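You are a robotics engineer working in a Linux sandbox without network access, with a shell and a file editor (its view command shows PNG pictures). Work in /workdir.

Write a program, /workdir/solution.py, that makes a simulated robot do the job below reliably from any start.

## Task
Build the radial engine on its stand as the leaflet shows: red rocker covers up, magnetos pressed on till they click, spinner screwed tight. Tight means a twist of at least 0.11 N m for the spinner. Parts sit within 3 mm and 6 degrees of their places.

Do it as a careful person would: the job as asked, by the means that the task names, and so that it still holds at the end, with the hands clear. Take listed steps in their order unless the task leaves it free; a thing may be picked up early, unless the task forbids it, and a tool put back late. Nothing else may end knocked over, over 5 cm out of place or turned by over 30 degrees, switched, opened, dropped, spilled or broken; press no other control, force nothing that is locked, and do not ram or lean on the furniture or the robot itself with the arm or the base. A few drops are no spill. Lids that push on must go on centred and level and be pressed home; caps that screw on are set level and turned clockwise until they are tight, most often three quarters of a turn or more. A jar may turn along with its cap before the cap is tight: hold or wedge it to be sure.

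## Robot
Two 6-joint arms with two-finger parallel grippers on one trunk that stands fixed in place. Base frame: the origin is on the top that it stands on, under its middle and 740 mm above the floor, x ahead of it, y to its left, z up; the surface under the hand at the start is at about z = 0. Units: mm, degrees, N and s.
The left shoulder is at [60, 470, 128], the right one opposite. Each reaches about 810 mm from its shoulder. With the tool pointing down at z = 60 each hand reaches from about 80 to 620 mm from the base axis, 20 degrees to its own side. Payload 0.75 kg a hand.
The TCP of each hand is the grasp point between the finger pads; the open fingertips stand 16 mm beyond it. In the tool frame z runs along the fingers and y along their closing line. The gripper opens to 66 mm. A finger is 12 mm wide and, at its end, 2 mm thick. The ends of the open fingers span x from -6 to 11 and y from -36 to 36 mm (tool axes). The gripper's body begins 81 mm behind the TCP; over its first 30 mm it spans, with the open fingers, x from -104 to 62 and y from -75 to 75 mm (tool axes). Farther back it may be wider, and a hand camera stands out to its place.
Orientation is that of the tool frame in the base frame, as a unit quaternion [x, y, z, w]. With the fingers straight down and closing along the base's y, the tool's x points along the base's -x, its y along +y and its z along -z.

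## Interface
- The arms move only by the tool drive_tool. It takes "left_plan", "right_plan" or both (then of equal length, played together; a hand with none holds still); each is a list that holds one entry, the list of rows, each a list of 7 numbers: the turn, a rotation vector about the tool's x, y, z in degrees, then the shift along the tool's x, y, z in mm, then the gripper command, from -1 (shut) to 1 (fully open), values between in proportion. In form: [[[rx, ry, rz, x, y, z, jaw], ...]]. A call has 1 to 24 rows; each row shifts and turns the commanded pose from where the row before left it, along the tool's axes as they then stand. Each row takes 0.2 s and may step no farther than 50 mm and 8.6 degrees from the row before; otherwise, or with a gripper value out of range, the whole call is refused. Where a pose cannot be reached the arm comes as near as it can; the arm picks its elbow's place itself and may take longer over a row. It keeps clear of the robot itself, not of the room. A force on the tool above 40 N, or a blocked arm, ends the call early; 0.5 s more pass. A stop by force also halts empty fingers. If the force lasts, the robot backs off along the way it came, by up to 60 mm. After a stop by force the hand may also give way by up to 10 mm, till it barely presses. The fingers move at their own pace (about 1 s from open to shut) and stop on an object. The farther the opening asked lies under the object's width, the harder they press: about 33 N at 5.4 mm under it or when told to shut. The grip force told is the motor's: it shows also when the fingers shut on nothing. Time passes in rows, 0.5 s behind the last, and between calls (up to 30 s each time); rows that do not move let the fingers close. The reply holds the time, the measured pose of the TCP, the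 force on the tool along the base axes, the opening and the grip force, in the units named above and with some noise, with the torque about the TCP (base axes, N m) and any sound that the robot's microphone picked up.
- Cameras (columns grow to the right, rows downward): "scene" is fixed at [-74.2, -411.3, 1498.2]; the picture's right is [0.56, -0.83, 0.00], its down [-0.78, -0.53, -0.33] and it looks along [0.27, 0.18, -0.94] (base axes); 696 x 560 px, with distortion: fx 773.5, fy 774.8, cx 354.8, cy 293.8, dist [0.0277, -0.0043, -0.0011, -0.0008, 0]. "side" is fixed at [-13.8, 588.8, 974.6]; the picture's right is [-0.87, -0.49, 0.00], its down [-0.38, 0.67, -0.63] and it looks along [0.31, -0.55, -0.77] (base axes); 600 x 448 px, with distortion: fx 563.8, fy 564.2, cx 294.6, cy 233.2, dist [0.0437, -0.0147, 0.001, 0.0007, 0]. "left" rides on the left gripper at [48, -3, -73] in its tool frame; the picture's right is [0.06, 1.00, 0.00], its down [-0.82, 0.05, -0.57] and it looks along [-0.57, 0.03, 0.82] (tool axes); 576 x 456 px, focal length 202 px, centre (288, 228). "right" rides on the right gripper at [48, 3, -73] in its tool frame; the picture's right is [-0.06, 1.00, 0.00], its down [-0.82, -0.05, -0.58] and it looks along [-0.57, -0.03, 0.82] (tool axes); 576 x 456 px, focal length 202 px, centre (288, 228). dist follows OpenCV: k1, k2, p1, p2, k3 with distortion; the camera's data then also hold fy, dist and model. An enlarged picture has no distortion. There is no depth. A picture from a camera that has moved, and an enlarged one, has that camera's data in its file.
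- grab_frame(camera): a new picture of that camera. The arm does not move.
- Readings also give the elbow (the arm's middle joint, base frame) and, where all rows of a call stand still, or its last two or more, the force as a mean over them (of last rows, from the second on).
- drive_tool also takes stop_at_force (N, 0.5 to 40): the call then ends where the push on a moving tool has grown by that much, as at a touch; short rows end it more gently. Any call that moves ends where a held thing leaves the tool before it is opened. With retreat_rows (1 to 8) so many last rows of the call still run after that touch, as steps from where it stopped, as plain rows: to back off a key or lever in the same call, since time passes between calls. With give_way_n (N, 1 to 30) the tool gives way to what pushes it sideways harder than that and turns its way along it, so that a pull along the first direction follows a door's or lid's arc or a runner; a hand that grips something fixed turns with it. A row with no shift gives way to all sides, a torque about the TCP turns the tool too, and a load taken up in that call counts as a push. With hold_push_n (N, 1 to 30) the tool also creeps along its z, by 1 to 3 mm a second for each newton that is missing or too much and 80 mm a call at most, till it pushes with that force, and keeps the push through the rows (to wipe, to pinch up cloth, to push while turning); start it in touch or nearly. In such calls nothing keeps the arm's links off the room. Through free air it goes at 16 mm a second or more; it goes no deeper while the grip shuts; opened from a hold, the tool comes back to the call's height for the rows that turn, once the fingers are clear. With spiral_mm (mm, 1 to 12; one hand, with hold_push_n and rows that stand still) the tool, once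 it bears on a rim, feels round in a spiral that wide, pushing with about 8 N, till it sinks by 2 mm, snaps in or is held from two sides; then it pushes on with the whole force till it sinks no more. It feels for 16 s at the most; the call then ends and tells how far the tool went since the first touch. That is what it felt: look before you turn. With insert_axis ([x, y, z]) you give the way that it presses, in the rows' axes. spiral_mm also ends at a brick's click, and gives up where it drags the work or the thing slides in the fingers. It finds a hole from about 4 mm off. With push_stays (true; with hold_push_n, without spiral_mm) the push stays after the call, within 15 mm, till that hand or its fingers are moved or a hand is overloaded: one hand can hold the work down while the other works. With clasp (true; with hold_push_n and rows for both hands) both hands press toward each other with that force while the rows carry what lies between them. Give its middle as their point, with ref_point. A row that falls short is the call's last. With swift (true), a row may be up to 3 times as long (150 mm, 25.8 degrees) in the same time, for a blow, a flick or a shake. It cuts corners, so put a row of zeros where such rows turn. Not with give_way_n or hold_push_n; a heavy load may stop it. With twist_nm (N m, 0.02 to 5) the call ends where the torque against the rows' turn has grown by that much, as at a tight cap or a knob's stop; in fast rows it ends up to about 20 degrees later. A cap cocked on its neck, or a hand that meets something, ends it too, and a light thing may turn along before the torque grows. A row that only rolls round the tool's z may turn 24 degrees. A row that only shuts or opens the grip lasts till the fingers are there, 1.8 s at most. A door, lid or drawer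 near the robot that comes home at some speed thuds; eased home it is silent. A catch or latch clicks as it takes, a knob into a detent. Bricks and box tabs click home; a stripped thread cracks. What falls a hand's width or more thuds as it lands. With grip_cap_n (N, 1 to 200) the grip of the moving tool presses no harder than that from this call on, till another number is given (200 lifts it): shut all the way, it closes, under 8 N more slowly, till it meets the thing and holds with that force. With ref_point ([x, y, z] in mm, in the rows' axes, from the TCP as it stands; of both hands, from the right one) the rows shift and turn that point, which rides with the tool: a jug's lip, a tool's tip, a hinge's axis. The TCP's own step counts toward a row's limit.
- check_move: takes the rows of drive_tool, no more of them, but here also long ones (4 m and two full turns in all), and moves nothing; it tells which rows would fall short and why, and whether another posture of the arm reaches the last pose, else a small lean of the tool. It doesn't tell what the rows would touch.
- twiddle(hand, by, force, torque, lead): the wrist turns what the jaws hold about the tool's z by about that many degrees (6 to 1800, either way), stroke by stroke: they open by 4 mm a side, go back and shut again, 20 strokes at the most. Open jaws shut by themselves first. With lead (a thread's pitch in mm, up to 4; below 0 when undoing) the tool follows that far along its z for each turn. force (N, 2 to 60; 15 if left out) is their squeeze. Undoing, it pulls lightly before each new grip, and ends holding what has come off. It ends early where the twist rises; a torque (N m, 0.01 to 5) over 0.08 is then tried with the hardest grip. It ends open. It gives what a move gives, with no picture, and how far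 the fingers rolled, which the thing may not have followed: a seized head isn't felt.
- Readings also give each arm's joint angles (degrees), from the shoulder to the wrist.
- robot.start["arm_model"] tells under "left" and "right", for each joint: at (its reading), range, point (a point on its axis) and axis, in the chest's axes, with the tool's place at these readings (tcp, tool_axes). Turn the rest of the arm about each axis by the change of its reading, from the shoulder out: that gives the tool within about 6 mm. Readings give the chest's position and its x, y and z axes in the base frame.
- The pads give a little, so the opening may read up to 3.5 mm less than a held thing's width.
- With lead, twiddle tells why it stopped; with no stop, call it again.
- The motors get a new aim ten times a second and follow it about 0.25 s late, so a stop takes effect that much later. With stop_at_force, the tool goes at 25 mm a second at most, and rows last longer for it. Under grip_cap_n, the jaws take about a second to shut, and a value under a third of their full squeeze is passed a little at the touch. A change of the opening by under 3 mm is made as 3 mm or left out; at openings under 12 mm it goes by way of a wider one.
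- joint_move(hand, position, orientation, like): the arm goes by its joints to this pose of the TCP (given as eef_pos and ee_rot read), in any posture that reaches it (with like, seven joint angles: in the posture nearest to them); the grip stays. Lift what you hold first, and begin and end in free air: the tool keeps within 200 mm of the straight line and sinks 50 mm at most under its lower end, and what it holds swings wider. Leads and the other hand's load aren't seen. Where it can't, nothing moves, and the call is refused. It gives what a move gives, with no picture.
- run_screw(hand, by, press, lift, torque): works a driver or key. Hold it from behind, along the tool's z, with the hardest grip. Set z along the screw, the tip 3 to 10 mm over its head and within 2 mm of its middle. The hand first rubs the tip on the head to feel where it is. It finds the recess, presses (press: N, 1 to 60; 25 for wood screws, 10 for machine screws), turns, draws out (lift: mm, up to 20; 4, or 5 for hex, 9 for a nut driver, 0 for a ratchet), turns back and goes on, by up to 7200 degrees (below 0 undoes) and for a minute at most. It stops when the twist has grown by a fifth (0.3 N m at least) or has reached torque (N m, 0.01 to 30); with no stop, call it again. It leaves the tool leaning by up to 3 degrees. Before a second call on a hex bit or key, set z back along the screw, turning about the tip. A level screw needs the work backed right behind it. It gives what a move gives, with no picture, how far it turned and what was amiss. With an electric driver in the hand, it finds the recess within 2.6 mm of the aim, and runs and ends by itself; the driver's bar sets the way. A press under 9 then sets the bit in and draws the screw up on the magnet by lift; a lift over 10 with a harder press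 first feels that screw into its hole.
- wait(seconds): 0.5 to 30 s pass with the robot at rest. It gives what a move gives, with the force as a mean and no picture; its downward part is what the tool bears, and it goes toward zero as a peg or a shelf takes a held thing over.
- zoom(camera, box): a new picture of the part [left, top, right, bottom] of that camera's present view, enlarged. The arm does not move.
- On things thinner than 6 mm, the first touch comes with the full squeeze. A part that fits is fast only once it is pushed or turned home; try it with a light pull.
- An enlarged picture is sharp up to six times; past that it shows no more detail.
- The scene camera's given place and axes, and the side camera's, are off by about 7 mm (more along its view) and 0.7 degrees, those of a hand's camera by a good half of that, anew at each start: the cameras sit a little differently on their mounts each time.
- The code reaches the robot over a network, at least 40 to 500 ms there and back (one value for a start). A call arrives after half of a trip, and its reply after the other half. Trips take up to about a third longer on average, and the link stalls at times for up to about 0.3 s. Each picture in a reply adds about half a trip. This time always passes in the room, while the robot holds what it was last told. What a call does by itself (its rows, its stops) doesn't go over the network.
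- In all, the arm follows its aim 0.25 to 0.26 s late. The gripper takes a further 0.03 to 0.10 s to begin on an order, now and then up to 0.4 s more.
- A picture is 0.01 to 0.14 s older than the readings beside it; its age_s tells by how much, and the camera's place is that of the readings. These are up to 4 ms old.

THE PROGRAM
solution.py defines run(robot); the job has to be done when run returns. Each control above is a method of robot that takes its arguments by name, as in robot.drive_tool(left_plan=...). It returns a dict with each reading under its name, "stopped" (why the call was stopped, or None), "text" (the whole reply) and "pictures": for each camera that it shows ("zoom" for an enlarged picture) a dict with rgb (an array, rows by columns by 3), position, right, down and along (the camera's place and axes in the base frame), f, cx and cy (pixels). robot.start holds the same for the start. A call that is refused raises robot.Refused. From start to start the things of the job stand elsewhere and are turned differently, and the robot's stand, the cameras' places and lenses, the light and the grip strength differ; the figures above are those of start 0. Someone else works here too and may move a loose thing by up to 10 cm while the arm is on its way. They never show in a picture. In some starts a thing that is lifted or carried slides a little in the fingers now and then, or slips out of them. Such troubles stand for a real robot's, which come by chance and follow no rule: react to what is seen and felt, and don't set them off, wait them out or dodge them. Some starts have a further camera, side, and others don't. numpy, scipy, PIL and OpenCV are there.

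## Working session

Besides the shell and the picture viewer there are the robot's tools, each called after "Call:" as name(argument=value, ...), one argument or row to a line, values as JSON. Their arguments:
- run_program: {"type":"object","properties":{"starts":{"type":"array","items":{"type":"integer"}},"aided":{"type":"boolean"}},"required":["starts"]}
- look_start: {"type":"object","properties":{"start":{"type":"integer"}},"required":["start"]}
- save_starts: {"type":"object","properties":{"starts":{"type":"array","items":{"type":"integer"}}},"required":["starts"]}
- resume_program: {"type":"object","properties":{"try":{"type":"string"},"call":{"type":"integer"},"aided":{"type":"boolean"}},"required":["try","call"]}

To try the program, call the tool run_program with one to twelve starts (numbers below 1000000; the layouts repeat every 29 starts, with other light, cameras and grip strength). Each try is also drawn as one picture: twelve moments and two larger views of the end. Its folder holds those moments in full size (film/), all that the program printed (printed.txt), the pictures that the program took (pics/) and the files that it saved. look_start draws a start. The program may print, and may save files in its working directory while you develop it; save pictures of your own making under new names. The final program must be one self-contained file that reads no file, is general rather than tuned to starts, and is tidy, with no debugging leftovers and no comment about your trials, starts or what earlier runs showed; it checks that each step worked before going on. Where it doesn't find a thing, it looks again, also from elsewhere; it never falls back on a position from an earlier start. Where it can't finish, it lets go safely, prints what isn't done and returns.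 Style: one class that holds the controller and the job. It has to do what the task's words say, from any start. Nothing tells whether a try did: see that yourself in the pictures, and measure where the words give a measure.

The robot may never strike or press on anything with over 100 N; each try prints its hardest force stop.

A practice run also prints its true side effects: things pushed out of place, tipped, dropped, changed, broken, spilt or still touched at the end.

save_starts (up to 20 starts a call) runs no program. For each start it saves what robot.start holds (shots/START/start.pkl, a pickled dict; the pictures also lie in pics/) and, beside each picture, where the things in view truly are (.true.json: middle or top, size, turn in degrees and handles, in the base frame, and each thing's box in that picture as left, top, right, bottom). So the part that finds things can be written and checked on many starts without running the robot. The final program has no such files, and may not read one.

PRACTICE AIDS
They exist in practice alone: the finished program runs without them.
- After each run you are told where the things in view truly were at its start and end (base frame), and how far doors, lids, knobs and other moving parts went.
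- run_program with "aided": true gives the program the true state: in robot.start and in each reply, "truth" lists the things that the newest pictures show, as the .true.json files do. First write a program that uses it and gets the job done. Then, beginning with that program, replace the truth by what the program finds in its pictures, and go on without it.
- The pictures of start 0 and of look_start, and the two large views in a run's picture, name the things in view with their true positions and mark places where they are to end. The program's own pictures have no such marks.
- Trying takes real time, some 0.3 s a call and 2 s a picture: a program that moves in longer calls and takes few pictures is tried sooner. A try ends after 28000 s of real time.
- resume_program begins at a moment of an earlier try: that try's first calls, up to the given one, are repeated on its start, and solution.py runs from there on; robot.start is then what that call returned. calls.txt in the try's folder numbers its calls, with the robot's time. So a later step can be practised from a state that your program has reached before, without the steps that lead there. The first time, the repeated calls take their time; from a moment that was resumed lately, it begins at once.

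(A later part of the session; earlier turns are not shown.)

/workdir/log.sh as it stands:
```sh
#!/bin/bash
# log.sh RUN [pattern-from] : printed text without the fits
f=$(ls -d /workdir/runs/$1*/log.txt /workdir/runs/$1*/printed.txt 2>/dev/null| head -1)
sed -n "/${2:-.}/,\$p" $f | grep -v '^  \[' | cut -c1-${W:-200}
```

Call:
run_program(
  starts=[62,64,65,67,68],
)

```text
start 62: the program ran to its end; ended at 1352 s after 1379 calls; force stops 0; side effects: none; picture: runs/041_start62/film.png
truly, at the start (base frame, mm): engine stand middle [406.0, -173.0, 75.0], turned -88.0 degrees; exhaust ring middle [275.0, -421.0, 15.0], turned -91.0 degrees; cam drum middle [275.0, -421.0, 20.0], turned -91.0 degrees; engine cylinder middle [216.0, -8.0, 24.0], turned -80.0 degrees; engine cylinder middle [200.0, 85.0, 24.0], turned -80.0 degrees; engine cylinder middle [281.0, 3.0, 24.0], turned -80.0 degrees; engine cylinder middle [265.0, 96.0, 24.0], turned -80.0 degrees; engine cylinder middle [346.0, 14.0, 24.0], turned -80.0 degrees; engine cylinder middle [330.0, 107.0, 24.0], turned -80.0 degrees; engine cylinder middle [411.0, 25.0, 24.0], turned -80.0 degrees; front crankcase middle [426.0, -401.0, 23.0], turned -91.0 degrees; planet gear middle [320.0, -549.0, 14.0], turned -91.0 degrees; planet gear middle [368.0, -550.0, 14.0], turned -91.0 degrees; planet gear middle [416.0, -551.0, 14.0], turned -91.0 degrees; sun gear middle [464.0, -551.0, 19.0], turned -91.0 degrees; nose case middle [407.0, 121.0, 24.0], turned -80.0 degrees
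truly, at the end (base frame, mm): engine stand middle [409.0, -181.0, 75.0], turned -95.0 degrees; exhaust ring middle [409.0, -181.0, 41.0], turned 9.0 degrees; cam drum middle [408.0, -181.0, 58.0], turned 9.0 degrees; engine cylinder middle [391.0, -237.0, 64.0], turned -108.0 degrees; engine cylinder middle [468.0, -186.0, 64.0], turned -5.0 degrees; engine cylinder middle [353.0, -201.0, 64.0], turned -159.0 degrees; engine cylinder middle [401.0, -122.0, 64.0], turned 98.0 degrees; engine cylinder middle [450.0, -138.0, 64.0], turned 47.0 degrees; engine cylinder middle [358.0, -150.0, 64.0], turned 149.0 degrees; engine cylinder middle [442.0, -230.0, 64.0], turned -57.0 degrees; front crankcase middle [406.0, -180.0, 85.0], turned -95.0 degrees; planet gear middle [426.0, -182.0, 94.0], turned 4.0 degrees; planet gear middle [401.0, -164.0, 94.0], turned -42.0 degrees; planet gear middle [398.0, -195.0, 94.0], turned 49.0 degrees; sun gear middle [409.0, -180.0, 99.0], turned 29.0 degrees; nose case middle [409.0, -180.0, 104.0], turned 167.0 degrees
Trying again: the cylinder is not where it was.
Trying again: the propeller does not go on in this hold.
The engine is built.
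t 1351.6 real 1885

start 64: the program ran to its end; ended at 1380 s after 1156 calls; force stops 0; side effects: none; picture: runs/041_start64/film.png
truly, at the start (base frame, mm): engine stand middle [361.0, -208.0, 75.0], turned -73.0 degrees; exhaust ring middle [267.0, -399.0, 15.0], turned -99.0 degrees; cam drum middle [267.0, -399.0, 20.0], turned -99.0 degrees; engine cylinder middle [215.0, 2.0, 24.0], turned -104.0 degrees; engine cylinder middle [238.0, 93.0, 24.0], turned -104.0 degrees; engine cylinder middle [278.0, -15.0, 24.0], turned -104.0 degrees; engine cylinder middle [302.0, 76.0, 24.0], turned -104.0 degrees; engine cylinder middle [342.0, -31.0, 24.0], turned -104.0 degrees; engine cylinder middle [366.0, 60.0, 24.0], turned -104.0 degrees; engine cylinder middle [406.0, -48.0, 24.0], turned -104.0 degrees; front crankcase middle [418.0, -401.0, 23.0], turned -99.0 degrees; planet gear middle [292.0, -533.0, 14.0], turned -99.0 degrees; planet gear middle [340.0, -540.0, 14.0], turned -99.0 degrees; planet gear middle [387.0, -548.0, 14.0], turned -99.0 degrees; sun gear middle [435.0, -555.0, 19.0], turned -99.0 degrees; nose case middle [442.0, 42.0, 24.0], turned -104.0 degrees
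truly, at the end (base frame, mm): engine stand middle [361.0, -207.0, 75.0], turned -74.0 degrees; exhaust ring middle [361.0, -207.0, 41.0], turned 127.0 degrees; cam drum middle [360.0, -207.0, 58.0], turned -157.0 degrees; engine cylinder middle [418.0, -191.0, 64.0], turned 16.0 degrees; engine cylinder middle [316.0, -247.0, 64.0], turned -139.0 degrees; engine cylinder middle [383.0, -152.0, 64.0], turned 67.0 degrees; engine cylinder middle [332.0, -155.0, 64.0], turned 120.0 degrees; engine cylinder middle [409.0, -242.0, 64.0], turned -37.0 degrees; engine cylinder middle [363.0, -266.0, 64.0], turned -88.0 degrees; engine cylinder middle [302.0, -197.0, 64.0], turned 170.0 degrees; front crankcase middle [359.0, -208.0, 85.0], turned -74.0 degrees; planet gear middle [377.0, -202.0, 94.0], turned -172.0 degrees; planet gear middle [348.0, -195.0, 94.0], turned 148.0 degrees; planet gear middle [356.0, -224.0, 94.0], turned -110.0 degrees; sun gear middle [361.0, -207.0, 99.0], turned 37.0 degrees; nose case middle [361.0, -207.0, 104.0], turned 64.0 degrees
The engine is built.
t 1380.2 real 1972

start 65: the program ran to its end; ended at 1503 s after 1219 calls; force stops 0; side effects: none; picture: runs/041_start65/film.png
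truly, at the start (base frame, mm): engine stand middle [395.0, -183.0, 75.0], turned -104.0 degrees; exhaust ring middle [261.0, -408.0, 15.0], turned -91.0 degrees; cam drum middle [261.0, -408.0, 20.0], turned -91.0 degrees; engine cylinder middle [201.0, 38.0, 24.0], turned -102.0 degrees; engine cylinder middle [220.0, 130.0, 24.0], turned -102.0 degrees; engine cylinder middle [265.0, 24.0, 24.0], turned -102.0 degrees; engine cylinder middle [285.0, 116.0, 24.0], turned -102.0 degrees; engine cylinder middle [330.0, 11.0, 24.0], turned -102.0 degrees; engine cylinder middle [349.0, 103.0, 24.0], turned -102.0 degrees; engine cylinder middle [395.0, -3.0, 24.0], turned -102.0 degrees; front crankcase middle [411.0, -389.0, 23.0], turned -91.0 degrees; planet gear middle [304.0, -537.0, 14.0], turned -91.0 degrees; planet gear middle [352.0, -538.0, 14.0], turned -91.0 degrees; planet gear middle [400.0, -539.0, 14.0], turned -91.0 degrees; sun gear middle [448.0, -540.0, 19.0], turned -91.0 degrees; nose case middle [426.0, 88.0, 24.0], turned -102.0 degrees
truly, at the end (base frame, mm): engine stand middle [395.0, -183.0, 75.0], turned -104.0 degrees; exhaust ring middle [395.0, -183.0, 41.0], turned -3.0 degrees; cam drum middle [395.0, -183.0, 58.0], turned -178.0 degrees; engine cylinder middle [453.0, -197.0, 64.0], turned -14.0 degrees; engine cylinder middle [368.0, -236.0, 64.0], turned -117.0 degrees; engine cylinder middle [396.0, -124.0, 64.0], turned 89.0 degrees; engine cylinder middle [337.0, -195.0, 64.0], turned -168.0 degrees; engine cylinder middle [442.0, -147.0, 64.0], turned 38.0 degrees; engine cylinder middle [350.0, -145.0, 64.0], turned 140.0 degrees; engine cylinder middle [420.0, -237.0, 64.0], turned -65.0 degrees; front crankcase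 middle [393.0, -182.0, 85.0], turned -104.0 degrees; planet gear middle [413.0, -187.0, 94.0], turned 171.0 degrees; planet gear middle [390.0, -165.0, 94.0], turned 80.0 degrees; planet gear middle [383.0, -195.0, 94.0], turned -126.0 degrees; sun gear middle [395.0, -183.0, 99.0], turned -124.0 degrees; nose case middle [395.0, -183.0, 104.0], turned 97.0 degrees
Trying again: the drum is not where it was.
Trying again: the stand is not where it was.
Trying again: the stand is not where it was.
Trying again: the stand is not where it was.
The engine is built.
t 1503.0 real 1937

start 67: the program ran to its end; ended at 1745 s after 1389 calls; force stops 0; side effects: none; picture: runs/041_start67/film.png
truly, at the start (base frame, mm): engine stand middle [337.0, -198.0, 75.0], turned -118.0 degrees; exhaust ring middle [295.0, -399.0, 15.0], turned -93.0 degrees; cam drum middle [295.0, -399.0, 20.0], turned -93.0 degrees; engine cylinder middle [199.0, 59.0, 24.0], turned -106.0 degrees; engine cylinder middle [226.0, 149.0, 24.0], turned -106.0 degrees; engine cylinder middle [263.0, 41.0, 24.0], turned -106.0 degrees; engine cylinder middle [289.0, 131.0, 24.0], turned -106.0 degrees; engine cylinder middle [326.0, 22.0, 24.0], turned -106.0 degrees; engine cylinder middle [352.0, 113.0, 24.0], turned -106.0 degrees; engine cylinder middle [390.0, 4.0, 24.0], turned -106.0 degrees; front crankcase middle [446.0, -386.0, 23.0], turned -93.0 degrees; planet gear middle [333.0, -530.0, 14.0], turned -93.0 degrees; planet gear middle [381.0, -532.0, 14.0], turned -93.0 degrees; planet gear middle [429.0, -535.0, 14.0], turned -93.0 degrees; sun gear middle [476.0, -538.0, 19.0], turned -93.0 degrees; nose case middle [428.0, 92.0, 24.0], turned -106.0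 degrees
truly, at the end (base frame, mm): engine stand middle [337.0, -198.0, 75.0], turned -118.0 degrees; exhaust ring middle [337.0, -198.0, 41.0], turned -31.0 degrees; cam drum middle [337.0, -198.0, 58.0], turned 164.0 degrees; engine cylinder middle [390.0, -226.0, 64.0], turned -28.0 degrees; engine cylinder middle [299.0, -243.0, 64.0], turned -130.0 degrees; engine cylinder middle [392.0, -175.0, 64.0], turned 23.0 degrees; engine cylinder middle [278.0, -196.0, 64.0], turned 178.0 degrees; engine cylinder middle [353.0, -141.0, 64.0], turned 75.0 degrees; engine cylinder middle [303.0, -150.0, 64.0], turned 126.0 degrees; engine cylinder middle [348.0, -256.0, 64.0], turned -80.0 degrees; front crankcase middle [335.0, -197.0, 85.0], turned -118.0 degrees; planet gear middle [336.0, -181.0, 94.0], turned 82.0 degrees; planet gear middle [353.0, -207.0, 94.0], turned 143.0 degrees; planet gear middle [322.0, -208.0, 94.0], turned -158.0 degrees; sun gear middle [337.0, -198.0, 99.0], turned -13.0 degrees; nose case middle [337.0, -198.0, 104.0], turned 86.0 degrees
Trying again: the cover slipped out of the fingers.
Trying again: the cover slipped out of the fingers.
Trying again: the stand is not where it was.
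Trying again: the stand is not where it was.
Trying again: the stand is not where it was.
Trying again: the stand is not where it was.
Trying again: the stand is not where it was.
Trying again: the stand is not where it was.
The engine is built.
t 1744.7 real 2247

start 68: the program ran to its end; ended at 615 s after 571 calls; force stops 0; side effects: none; picture: runs/041_start68/film.png
truly, at the start (base frame, mm): engine stand middle [351.0, -211.0, 75.0], turned -74.0 degrees; exhaust ring middle [294.0, -395.0, 15.0], turned -93.0 degrees; cam drum middle [294.0, -395.0, 20.0], turned -93.0 degrees; engine cylinder middle [211.0, 5.0, 24.0], turned -90.0 degrees; engine cylinder middle [211.0, 99.0, 24.0], turned -90.0 degrees; engine cylinder middle [277.0, 5.0, 24.0], turned -90.0 degrees; engine cylinder middle [277.0, 99.0, 24.0], turned -90.0 degrees; engine cylinder middle [343.0, 5.0, 24.0], turned -90.0 degrees; engine cylinder middle [343.0, 99.0, 24.0], turned -90.0 degrees; engine cylinder middle [409.0, 5.0, 24.0], turned -90.0 degrees; front crankcase middle [445.0, -381.0, 23.0], turned -93.0 degrees; planet gear middle [334.0, -525.0, 14.0], turned -93.0 degrees; planet gear middle [381.0, -527.0, 14.0], turned -93.0 degrees; planet gear middle [429.0, -530.0, 14.0], turned -93.0 degrees; sun gear middle [477.0, -533.0, 19.0], turned -93.0 degrees; nose case middle [421.0, 101.0, 24.0], turned -90.0 degrees
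truly, at the end (base frame, mm): engine stand middle [351.0, -211.0, 75.0], turned -74.0 degrees; exhaust ring middle [351.0, -211.0, 41.0], turned 13.0 degrees; cam drum middle [351.0, -211.0, 58.0], turned -153.0 degrees; engine cylinder middle [408.0, -195.0, 64.0], turned 15.0 degrees; engine cylinder middle [399.0, -245.0, 64.0], turned -36.0 degrees; engine cylinder middle [374.0, -156.0, 64.0], turned 67.0 degrees; engine cylinder middle [322.0, -159.0, 64.0], turned 118.0 degrees; engine cylinder middle [354.0, -270.0, 64.0], turned -87.0 degrees; engine cylinder middle [308.0, 62.0, 24.0], turned -90.0 degrees; engine cylinder middle [293.0, -201.0, 64.0], turned 170.0 degrees; front crankcase middle [445.0, -381.0, 23.0], turned -93.0 degrees; planet gear middle [334.0, -525.0, 14.0], turned -93.0 degrees; planet gear middle [382.0, -527.0, 14.0], turned -93.0 degrees; planet gear middle [430.0, -530.0, 14.0], turned -93.0 degrees; sun gear middle [477.0, -533.0, 19.0], turned -93.0 degrees; nose case middle [421.0, 101.0, 24.0], turned -90.0 degrees
Trying again: the cylinder does not go on in this hold.
Trying again: the cylinder is not where it was.
Trying again: a way is out of reach.
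Trying again: a way is out of reach.
Trying again: a way is out of reach.
Trying again: a way is out of reach.
Trying again: a way is out of reach.
Giving up: a way is out of reach. Not done: cylinder, cover, magneto, planet, sun, nose, propeller, spinner.
t 614.8 real 737
```

```bash
cd /workdir && ./log.sh 041_start68 'STEP 7' | grep -v '^   s' | tail -50; tail -25 runs/041_start68/log.txt | cut -c1-200
```

```text
STEP 7 cylinder
PICK right cylinder [409.   7.   8.] tool z [-0.01  0.31 -0.95] yaw -89 cost 1.7 opening 41
  lower to 0.0 -> True
in hand [-0.22 -0.16 -2.8   0.01 -0.01  0.02] 27.1 28.2
SLIDE cylinder [ 0.66  0.16 -2.73 -0.    0.01  0.02] 559.3
  lower to 18.7 -> True
  lower to 18.8 -> True
  lower to 11.0 -> False
  lower to 18.7 -> True
  lower to 18.8 -> True
  lower to 11.0 -> True
  lower to 4.0 -> True
  lower to -0.3 -> True
slid True [-0.4  -0.35  1.23  0.55 -0.2   0.02] [-2.1, -1.5, -2.3] 27.1 590.5
left True [-0.52 -0.18  0.45 -0.27  0.5  -0.17] [-0.9, 0.5, -6.1] 34.0 594.8
== checkpoint 7 call 564 t 594.8 real 723
STEP 8 cylinder
PICK right cylinder [342. 100.   8.] tool z [ 0.25  0.3  -0.92] yaw -89 cost 4.2 opening 41
!! Trying again: the cylinder is not where it was.
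STEP 8 cylinder
SEARCH ['cyl'] [339.  96.] 1
!! Trying again: a way is out of reach.
STEP 8 cylinder
SEARCH ['cyl'] [339.  96.] 1
!! Trying again: a way is out of reach.
STEP 8 cylinder
SEARCH ['cyl'] [339.  96.] 1
!! Trying again: a way is out of reach.
STEP 8 cylinder
SEARCH ['cyl'] [339.  96.] 1
!! Trying again: a way is out of reach.
STEP 8 cylinder
SEARCH ['cyl'] [339.  96.] 1
!! Trying again: a way is out of reach.
STEP 8 cylinder
SEARCH ['cyl'] [339.  96.] 1
!! Giving up: a way is out of reach. Not done: cylinder, cover, magneto, planet, sun, nose, propeller, spinner.
== checkpoint end call 571 t 614.8 real 737
!! t 614.8 real 737
  [236] t=606.0 cylinder  score 0.03 tw [ 1.4  -1.79 -1.69 -0.11  0.03  0.26] sd [0.7 0.6 0.7 0.2 0.2 0.2] 0.1s
  [237] t=606.0 cylinder  score 0.36 tw [ 4.24 -3.39 -1.53  0.03 -0.09 -0.12] sd [6.  6.  0.7 0.4 0.3 6. ] 0.2s
  [238] t=607.5 cylinder  score 0.01 tw [-0.05 -0.51 -0.06 -0.02 -0.   -0.03] sd [0.4 0.4 0.6 0.3 0.3 0.2] 0.1s
  [239] t=607.5 cylinder  score 0.06 tw [  5.17 -15.12   0.14   0.1    0.    -0.09] sd [6.  6.  0.7 0.4 0.4 6. ] 0.2s
!! Trying again: the cylinder is not where it was.
STEP 8 cylinder
SEARCH ['cyl'] [339.  96.] 1
!! Trying again: a way is out of reach.
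STEP 8 cylinder
SEARCH ['cyl'] [339.  96.] 1
!! Trying again: a way is out of reach.
STEP 8 cylinder
SEARCH ['cyl'] [339.  96.] 1
!! Trying again: a way is out of reach.
STEP 8 cylinder
SEARCH ['cyl'] [339.  96.] 1
!! Trying again: a way is out of reach.
STEP 8 cylinder
SEARCH ['cyl'] [339.  96.] 1
!! Trying again: a way is out of reach.
STEP 8 cylinder
SEARCH ['cyl'] [339.  96.] 1
!! Giving up: a way is out of reach. Not done: cylinder, cover, magneto, planet, sun, nose, propeller, spinner.
== checkpoint end call 571 t 614.8 real 737
!! t 614.8 real 737
```

```bash
cd /workdir && grep -n -B6 -A9 '!! Trying again: the stand' runs/041_start67/log.txt | cut -c1-170 | head -120
```

```text
979-in hand [-1.51 -0.9  -0.72 -0.4   0.64  0.13] 56.8 33.2
980-SLIDE nose [ 1.79 -0.02  0.24 -0.04  0.75  0.13] 1009.4
981-  [396] stand  not in view
982-  [397] stand  not in view
983-  [398] cover fitted not in view
984-  [399] cover fitted not in view
985:!! Trying again: the stand is not where it was.
986-  [400] t=1028.7 nose held score 0.57 tw [-0.06  0.07  0.02  0.18  0.04 -0.  ] sd [1.  1.  1.1 2.  2.  0.1] 0.2s
987-  [401] t=1028.7 nose held score 0.57 tw [-0.05  0.06  0.    0.17  0.   -0.62] sd [3.7 2.5 4.1 5.2 7.4 3. ] 0.2s
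988-INSPECT [-0.02 -0.07 -0.03  0.15  0.06  0.09]
989-   s -3.0 |  0.48 -1.19   20.5 | -0.12  0.18 -0.15 | F [2.1, 4.4, 4.0] w 56.8
990-   s -3.0 | -1.18  0.53   18.1 |  0.10 -0.01  0.15 | F [2.1, 3.4, 5.0] w 56.8
991-   s -3.0 | -0.23 -1.11   12.6 | -0.10  0.20  0.21 | F [2.3, 6.3, 3.3] w 56.8
992-   s -3.0 | -1.24 -0.57    8.9 | -0.28  0.15  0.06 | F [-6.2, -12.7, 0.7] w 56.8
993-   s -3.0 | -0.84  0.31    7.1 |  0.06  0.03 -0.10 | F [-4.3, -6.9, 2.4] w 56.8
994-   s -3.0 | -0.35  0.61    5.1 |  0.06  0.03 -0.10 | F [-0.5, 0.9, 3.7] w 56.8
--
1020-  [415] t=1086.6 nose held score 0.55 tw [-0.23  0.05  0.15  0.13 -0.24 -0.42] sd [3.8 2.5 4.1 5.  7.3 3. ] 0.2s
1021-in hand [ 0.42  0.16  0.53 -0.43  0.31 -0.08] 56.8 33.3
1022-  [416] stand  not in view
1023-  [417] stand  not in view
1024-  [418] cover fitted not in view
1025-  [419] cover fitted not in view
1026:!! Trying again: the stand is not where it was.
1027-  [420] t=1107.1 nose held score 0.57 tw [-0.02 -0.01 -0.   -0.    0.02 -0.  ] sd [1.  1.  1.1 2.  2.  0.1] 0.2s
1028-  [421] t=1107.1 nose held score 0.57 tw [-0.02  0.    0.01  0.02  0.03 -0.36] sd [3.8 2.5 4.1 5.2 7.4 3. ] 0.2s
1029-INSPECT [-0.01 -0.   -0.01  0.01 -0.02  0.  ]
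1030-   s -3.0 |  0.27 -0.34   18.1 | -0.35 -0.01 -0.08 | F [-5.0, -8.6, 2.7] w 56.8
1031-   s -1.5 |  0.20  1.21   18.6 |  0.21  0.15 -0.04 | F [-8.3, -14.8, -1.6] w 56.8
1032-   s -1.5 |  0.37  1.69   16.7 |  0.43  0.18  0.05 | F [7.6, 14.4, 1.5] w 56.8
1033-   s -1.5 |  0.64  0.40   15.9 |  0.03 -0.15  0.04 | F [-2.2, -4.9, -0.9] w 56.8
1034-   s -1.5 |  0.74  0.30   15.9 |  0.03 -0.15  0.04 | F [4.2, 8.8, 0.8] w 56.8
1035-   s -1.5 |  0.52 -0.73   12.5 | -0.08 -0.03 -0.12 | F [7.5, 15.3, 1.4] w 56.8
--
1063-  [435] t=1161.8 nose held score 0.56 tw [ 1.17 -0.84  0.14  0.13  0.1  -0.07] sd [1.8 4.1 4.1 7.9 3.9 3. ] 0.2s
1064-in hand [-0.15 -0.56 -1.24 -0.09 -0.01  0.18] 57.0 32.8
1065-  [436] stand  not in view
1066-  [437] stand  not in view
1067-  [438] cover fitted not in view
1068-  [439] cover fitted not in view
1069:!! Trying again: the stand is not where it was.
1070-  [440] t=1179.1 nose held score 0.58 tw [-0.47 -1.4   1.02 -0.26  0.4   0.01] sd [1.  1.  1.1 2.  2.  0.1] 0.2s
1071-  [441] t=1179.1 nose held score 0.58 tw [-0.5  -1.4   1.05 -0.27  0.46  1.48] sd [1.8 4.1 4.1 8.  4.1 3. ] 0.2s
1072-INSPECT [-0.7  -0.06 -1.56  0.27 -0.35  0.17]
1073-   s -3.0 | -0.35 -0.26   27.2 | -0.08  0.34  0.15 | F [2.5, 3.4, 4.8] w 56.5
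1074-   s -3.0 | -0.98 -0.99   20.6 | -0.09  0.27 -0.19 | F [4.3, 5.9, 2.7] w 56.5
1075-   s -3.0 | -0.95 -1.40   18.3 | -0.11  0.07 -0.08 | F [3.6, 5.1, 2.9] w 56.5
1076-   s -3.0 | -0.24 -0.39   15.5 | -0.06  0.01 -0.16 | F [-11.4, -14.7, 0.9] w 56.5
1077-   s -3.0 |  0.56 -0.67   11.5 |  0.17 -0.07  0.24 | F [2.3, 4.3, 3.7] w 56.5
1078-   s -3.0 |  0.88 -1.47    6.3 | -0.44 -0.23  0.18 | F [-3.3, -5.8, 2.6] w 56.5
--
1103-  [455] t=1228.1 nose held score 0.56 tw [ 0.16 -0.34 -0.09  0.21 -0.03  1.76] sd [1.8 4.1 4.1 7.9 3.8 3. ] 0.2s
1104-in hand [-0.25 -0.97 -1.17 -0.61  0.26  0.42] 56.5 32.7
1105-  [456] stand  not in view
1106-  [457] stand  not in view
1107-  [458] cover fitted not in view
1108-  [459] cover fitted not in view
1109:!! Trying again: the stand is not where it was.
1110-  [460] t=1238.6 nose held score 0.57 tw [-0.04  0.02  0.09 -0.01  0.09  0.  ] sd [1.  1.  1.1 2.  2.  0.1] 0.1s
1111-  [461] t=1238.6 nose held score 0.57 tw [-0.05  0.02  0.1  -0.01  0.11  1.81] sd [1.8 4.1 4.1 8.  4.1 3. ] 0.2s
1112-INSPECT [ 0.06 -0.03 -0.07  0.07 -0.04  0.04]
1113-   s -3.0 | -0.46  0.54   18.6 | -0.34 -0.04  0.18 | F [10.4, 13.9, 0.7] w 56.5
1114-   s -3.0 | -1.60  0.69   15.9 |  0.05  0.27  0.11 | F [10.5, 14.2, 0.7] w 56.5
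1115-   s -3.0 | -0.75  0.28   12.8 |  0.03  0.12  0.07 | F [2.2, 4.4, 2.9] w 56.5
1116-   s -3.0 | -0.19  0.62   12.7 |  0.25 -0.17  0.08 | F [0.9, 0.4, 4.6] w 56.5
1117-   s -1.5 |  0.14  0.71   11.7 |  0.18 -0.19 -0.09 | F [1.7, 2.3, 4.3] w 56.5
1118-   s -1.5 |  0.70 -0.34    8.5 |  0.01 -0.04  0.03 | F [-2.5, -2.8, 2.7] w 56.5
--
1144-  [475] t=1294.2 nose held score 0.56 tw [-0.03 -0.13  0.17  0.25 -0.24  1.14] sd [3.2 3.2 4.1 6.2 6.2 3. ] 0.2s
1145-in hand [ 0.11  0.06 -1.32 -0.48  0.16  0.12] 56.8 32.7
1146-  [476] stand  not in view
1147-  [477] stand  not in view
1148-  [478] cover fitted not in view
1149-  [479] cover fitted not in view
1150:!! Trying again: the stand is not where it was.
1151-  [480] t=1309.0 nose held score 0.56 tw [-0.06  0.04  0.12  0.13  0.08  0.01] sd [1.  1.  1.1 2.  2.  0.1] 0.1s
1152-  [481] t=1309.0 nose held score 0.56 tw [-0.06  0.03  0.13  0.11  0.07  1.36] sd [3.2 3.2 4.1 6.4 6.4 3. ] 0.2s
1153-INSPECT [ 0.04 -0.05 -0.11  0.13  0.04  0.08]
1154-   s -3.0 | -0.43 -0.08   21.2 |  0.14  0.02  0.04 | F [1.9, 4.6, 4.2] w 56.8
1155-   s -3.0 | -0.44 -0.38   18.9 |  0.16  0.07 -0.10 | F [1.6, 0.7, 4.5] w 56.8
1156-   s -3.0 | -0.14 -0.16   16.3 |  0.20 -0.03 -0.10 | F [1.6, 4.1, 5.5] w 56.8
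1157-   s -3.0 | -0.59 -1.93    8.7 | -0.59  0.26 -0.03 | F [-9.6, -14.6, 1.5] w 56.8
1158-   s -3.0 |  0.52  0.45    8.3 |  0.06 -0.13  0.12 | F [-1.8, -3.9, 3.0] w 56.8
1159-   s -1.5 |  0.82  0.88    8.1 |  0.23 -0.17  0.04 | F [-2.1, -2.5, 2.8] w 56.8
--
1186-  [495] t=1362.1 nose held score 0.56 tw [ 2.25 -0.49  0.21  0.42  0.11  0.43] sd [1.8 4.1 4.1 7.9 3.9 3. ] 0.2s
1187-in hand [-0.12 -0.68 -1.32  0.01 -0.18  0.1 ] 56.5 32.8
1188-  [496] stand  not in view
1189-  [497] stand  not in view
1190-  [498] cover fitted not in view
1191-  [499] cover fitted not in view
1192:!! Trying again: the stand is not where it was.
1193-  [500] t=1372.3 nose held score 0.57 tw [-0.01  0.01  0.07  0.04  0.08  0.  ] sd [1.  1.  1.1 2.  2.  0.1] 0.1s
1194-  [501] t=1372.3 nose held score 0.57 tw [-0.02  0.01  0.08  0.04  0.09  0.28] sd [1.8 4.1 4.1 8.  4.1 3. ] 0.1s
1195-INSPECT [ 0.04 -0.01 -0.06  0.07  0.02  0.04]
1196-   s -3.0 | -0.72 -0.64   17.5 | -0.12  0.27  0.07 | F [6.8, 7.2, 2.7] w 56.5
1197-   s -3.0 | -0.64 -0.54   14.8 | -0.01  0.11 -0.31 | F [3.8, 4.4, 2.1] w 56.5
1198-   s -3.0 | -1.05 -1.08   11.7 | -0.20  0.07 -0.07 | F [-5.3, -5.6, 1.8] w 56.5
1199-   s -3.0 |  1.21  0.37   12.8 |  0.48 -0.35  0.17 | F [-10.8, -12.9, 0.8] w 56.5
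1200-   s -1.5 |  1.62 -0.29   12.9 |  0.19 -0.27  0.01 | F [-8.4, -11.6, 1.4] w 56.5
1201-   s -1.5 | -1.08 -2.36    6.3 | -0.52  0.28 -0.11 | F [5.2, 7.2, 3.8] w 56.5
```

```bash
cd /workdir && grep -n -B14 -A12 '!! Trying again: the cover slipped' runs/041_start67/log.txt | grep -v '^[0-9]*-   s' | cut -c1-250 | head -80
```

```text
559-  [216] t=593.1 cover  score 0.44 tw [-0.22  0.31 -0.52 -0.04  0.02  0.09] sd [0.6 0.6 0.5 0.2 0.2 0.2] 0.1s
560-  [217] t=593.1 cover  score 0.44 tw [-0.21  0.3  -0.52 -0.08  0.02  0.1 ] sd [6.  6.  0.6 0.3 0.3 6. ] 0.2s
561-  [218] t=594.8 cover  score 0.40 tw [ 0.14  0.09 -0.28 -0.1  -0.07 -0.03] sd [0.3 0.3 0.4 0.1 0.1 0.1] 0.2s
562-  [219] t=594.8 cover  score 0.40 tw [ 0.15  0.07 -0.28 -0.16 -0.12 -0.06] sd [6.  6.  0.5 0.3 0.3 6. ] 0.2s
567-  lower to 0.0 -> True
568-  [220] t=602.0 cover held score 0.39 tw [ 0.63  0.08 -0.44 -0.05 -0.08 -0.17] sd [1.  1.  0.7 1.5 1.5 2. ] 0.2s
569-  [221] t=602.0 cover held score 0.39 tw [ 0.64  0.08 -0.44 -0.05 -0.08 -0.17] sd [1.6 4.5 4.1 8.1 3.4 3.6] 0.2s
570-in hand [ 0.02 -1.24 -2.1  -0.13  0.01 -0.19] 57.0 32.8
571-SLIDE cover [-1.21  0.03 -2.11  0.01 -0.13 -0.19] 602.0
572-   STOPPED 553 drive_tool stopped in row 5 (right hand): the held thing left the tool; the commanded pose is now the measured one
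573:!! Trying again: the cover slipped out of the fingers.
574-STEP 9 cover
575-SEARCH ['cov'] [ 453. -385.] 1
576-  [222] t=611.0 cover  score 0.45 tw [-4.47 -1.08 -1.14  0.42 -0.01  2.44] sd [5.1 5.  4.  2.  2.  8. ] 0.2s
577-  [223] t=611.0 cover  score 0.45 tw [-4.47 -1.08 -1.14  0.42 -0.02  2.45] sd [ 7.8  7.8  4.1  2.   2.  10. ] 0.2s
578-FOUND cover [ 444. -388.] -96 -> [ 443.4 -383.6    6.9] -94 overlap 0.00
579-PICK right cover [ 443. -384.    7.] tool z [ 0.01 -0.   -1.  ] yaw -4 cost 0.8 opening 66
580-  [224] t=613.9 cover  score 0.45 tw [-0.17 -0.39  0.59 -0.3  -0.02 -0.09] sd [0.6 0.6 0.7 0.2 0.3 0.2] 0.2s
581-  [225] t=613.9 cover  score 0.45 tw [-0.17 -0.41  0.61 -0.36 -0.05 -0.11] sd [6.  6.  0.8 0.4 0.4 6. ] 0.2s
582-  [226] t=615.4 cover  score 0.42 tw [ 0.42 -0.26 -0.17 -0.17 -0.1  -0.05] sd [0.3 0.3 0.4 0.2 0.2 0.1] 0.2s
583-  [227] t=615.4 cover  score 0.42 tw [ 0.44 -0.28 -0.17 -0.26 -0.13 -0.06] sd [6.  6.  0.5 0.3 0.3 6. ] 0.3s
589-  lower to 0.0 -> True
590-  [228] t=623.8 cover held score 0.08 tw [ 0.33 -0.61  0.75  6.28 -0.13  0.19] sd [1.  1.  0.7 1.5 1.5 2. ] 0.2s
591-  [229] t=623.8 cover held score 0.10 tw [-1.2   0.07 -9.42  6.89  3.14  3.63] sd [1.6 4.6 4.1 8.1 3.4 3.6] 0.2s
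592-in hand [ 0.5  -0.44 -0.32 -0.06  0.14  0.63] 58.0 0.2
593-   STOPPED 573 drive_tool stopped in row 1 (right hand): the held thing left the tool; the commanded pose is now the measured one
594:!! Trying again: the cover slipped out of the fingers.
595-STEP 9 cover
596-SEARCH ['cov'] [ 444. -383.] 1
597-  [230] t=632.4 cover  score 0.45 tw [-2.99 -2.04 -1.16  0.26 -0.19  1.18] sd [5.1 5.  4.  2.  2.  8. ] 0.2s
598-  [231] t=632.4 cover  score 0.45 tw [-2.99 -2.04 -1.16  0.26 -0.19  1.18] sd [ 7.9  7.8  4.1  2.   2.  10. ] 0.3s
599-FOUND cover [ 444. -384.] -96 -> [ 442.3 -380.9    6.9] -95 overlap 0.00
600-PICK right cover [ 442. -381.    7.] tool z [ 0. -0. -1.] yaw 175 cost 0.8 opening 66
601-  [232] t=639.7 cover  score 0.42 tw [-0.21 -0.06  0.9  -0.07  0.25  0.1 ] sd [0.7 0.7 0.8 0.3 0.3 0.2] 0.2s
602-  [233] t=639.7 cover  score 0.42 tw [-0.22 -0.06  0.91 -0.08  0.29  0.12] sd [6.  6.  0.8 0.4 0.4 6. ] 0.2s
603-  [234] t=641.4 cover  score 0.37 tw [-0.16  0.3   0.1   0.05 -0.    0.02] sd [0.3 0.4 0.5 0.2 0.2 0.1] 0.2s
604-  [235] t=641.4 cover  score 0.37 tw [-0.16  0.31  0.11  0.07 -0.01  0.03] sd [6.  6.  0.6 0.3 0.3 6. ] 0.2s
```

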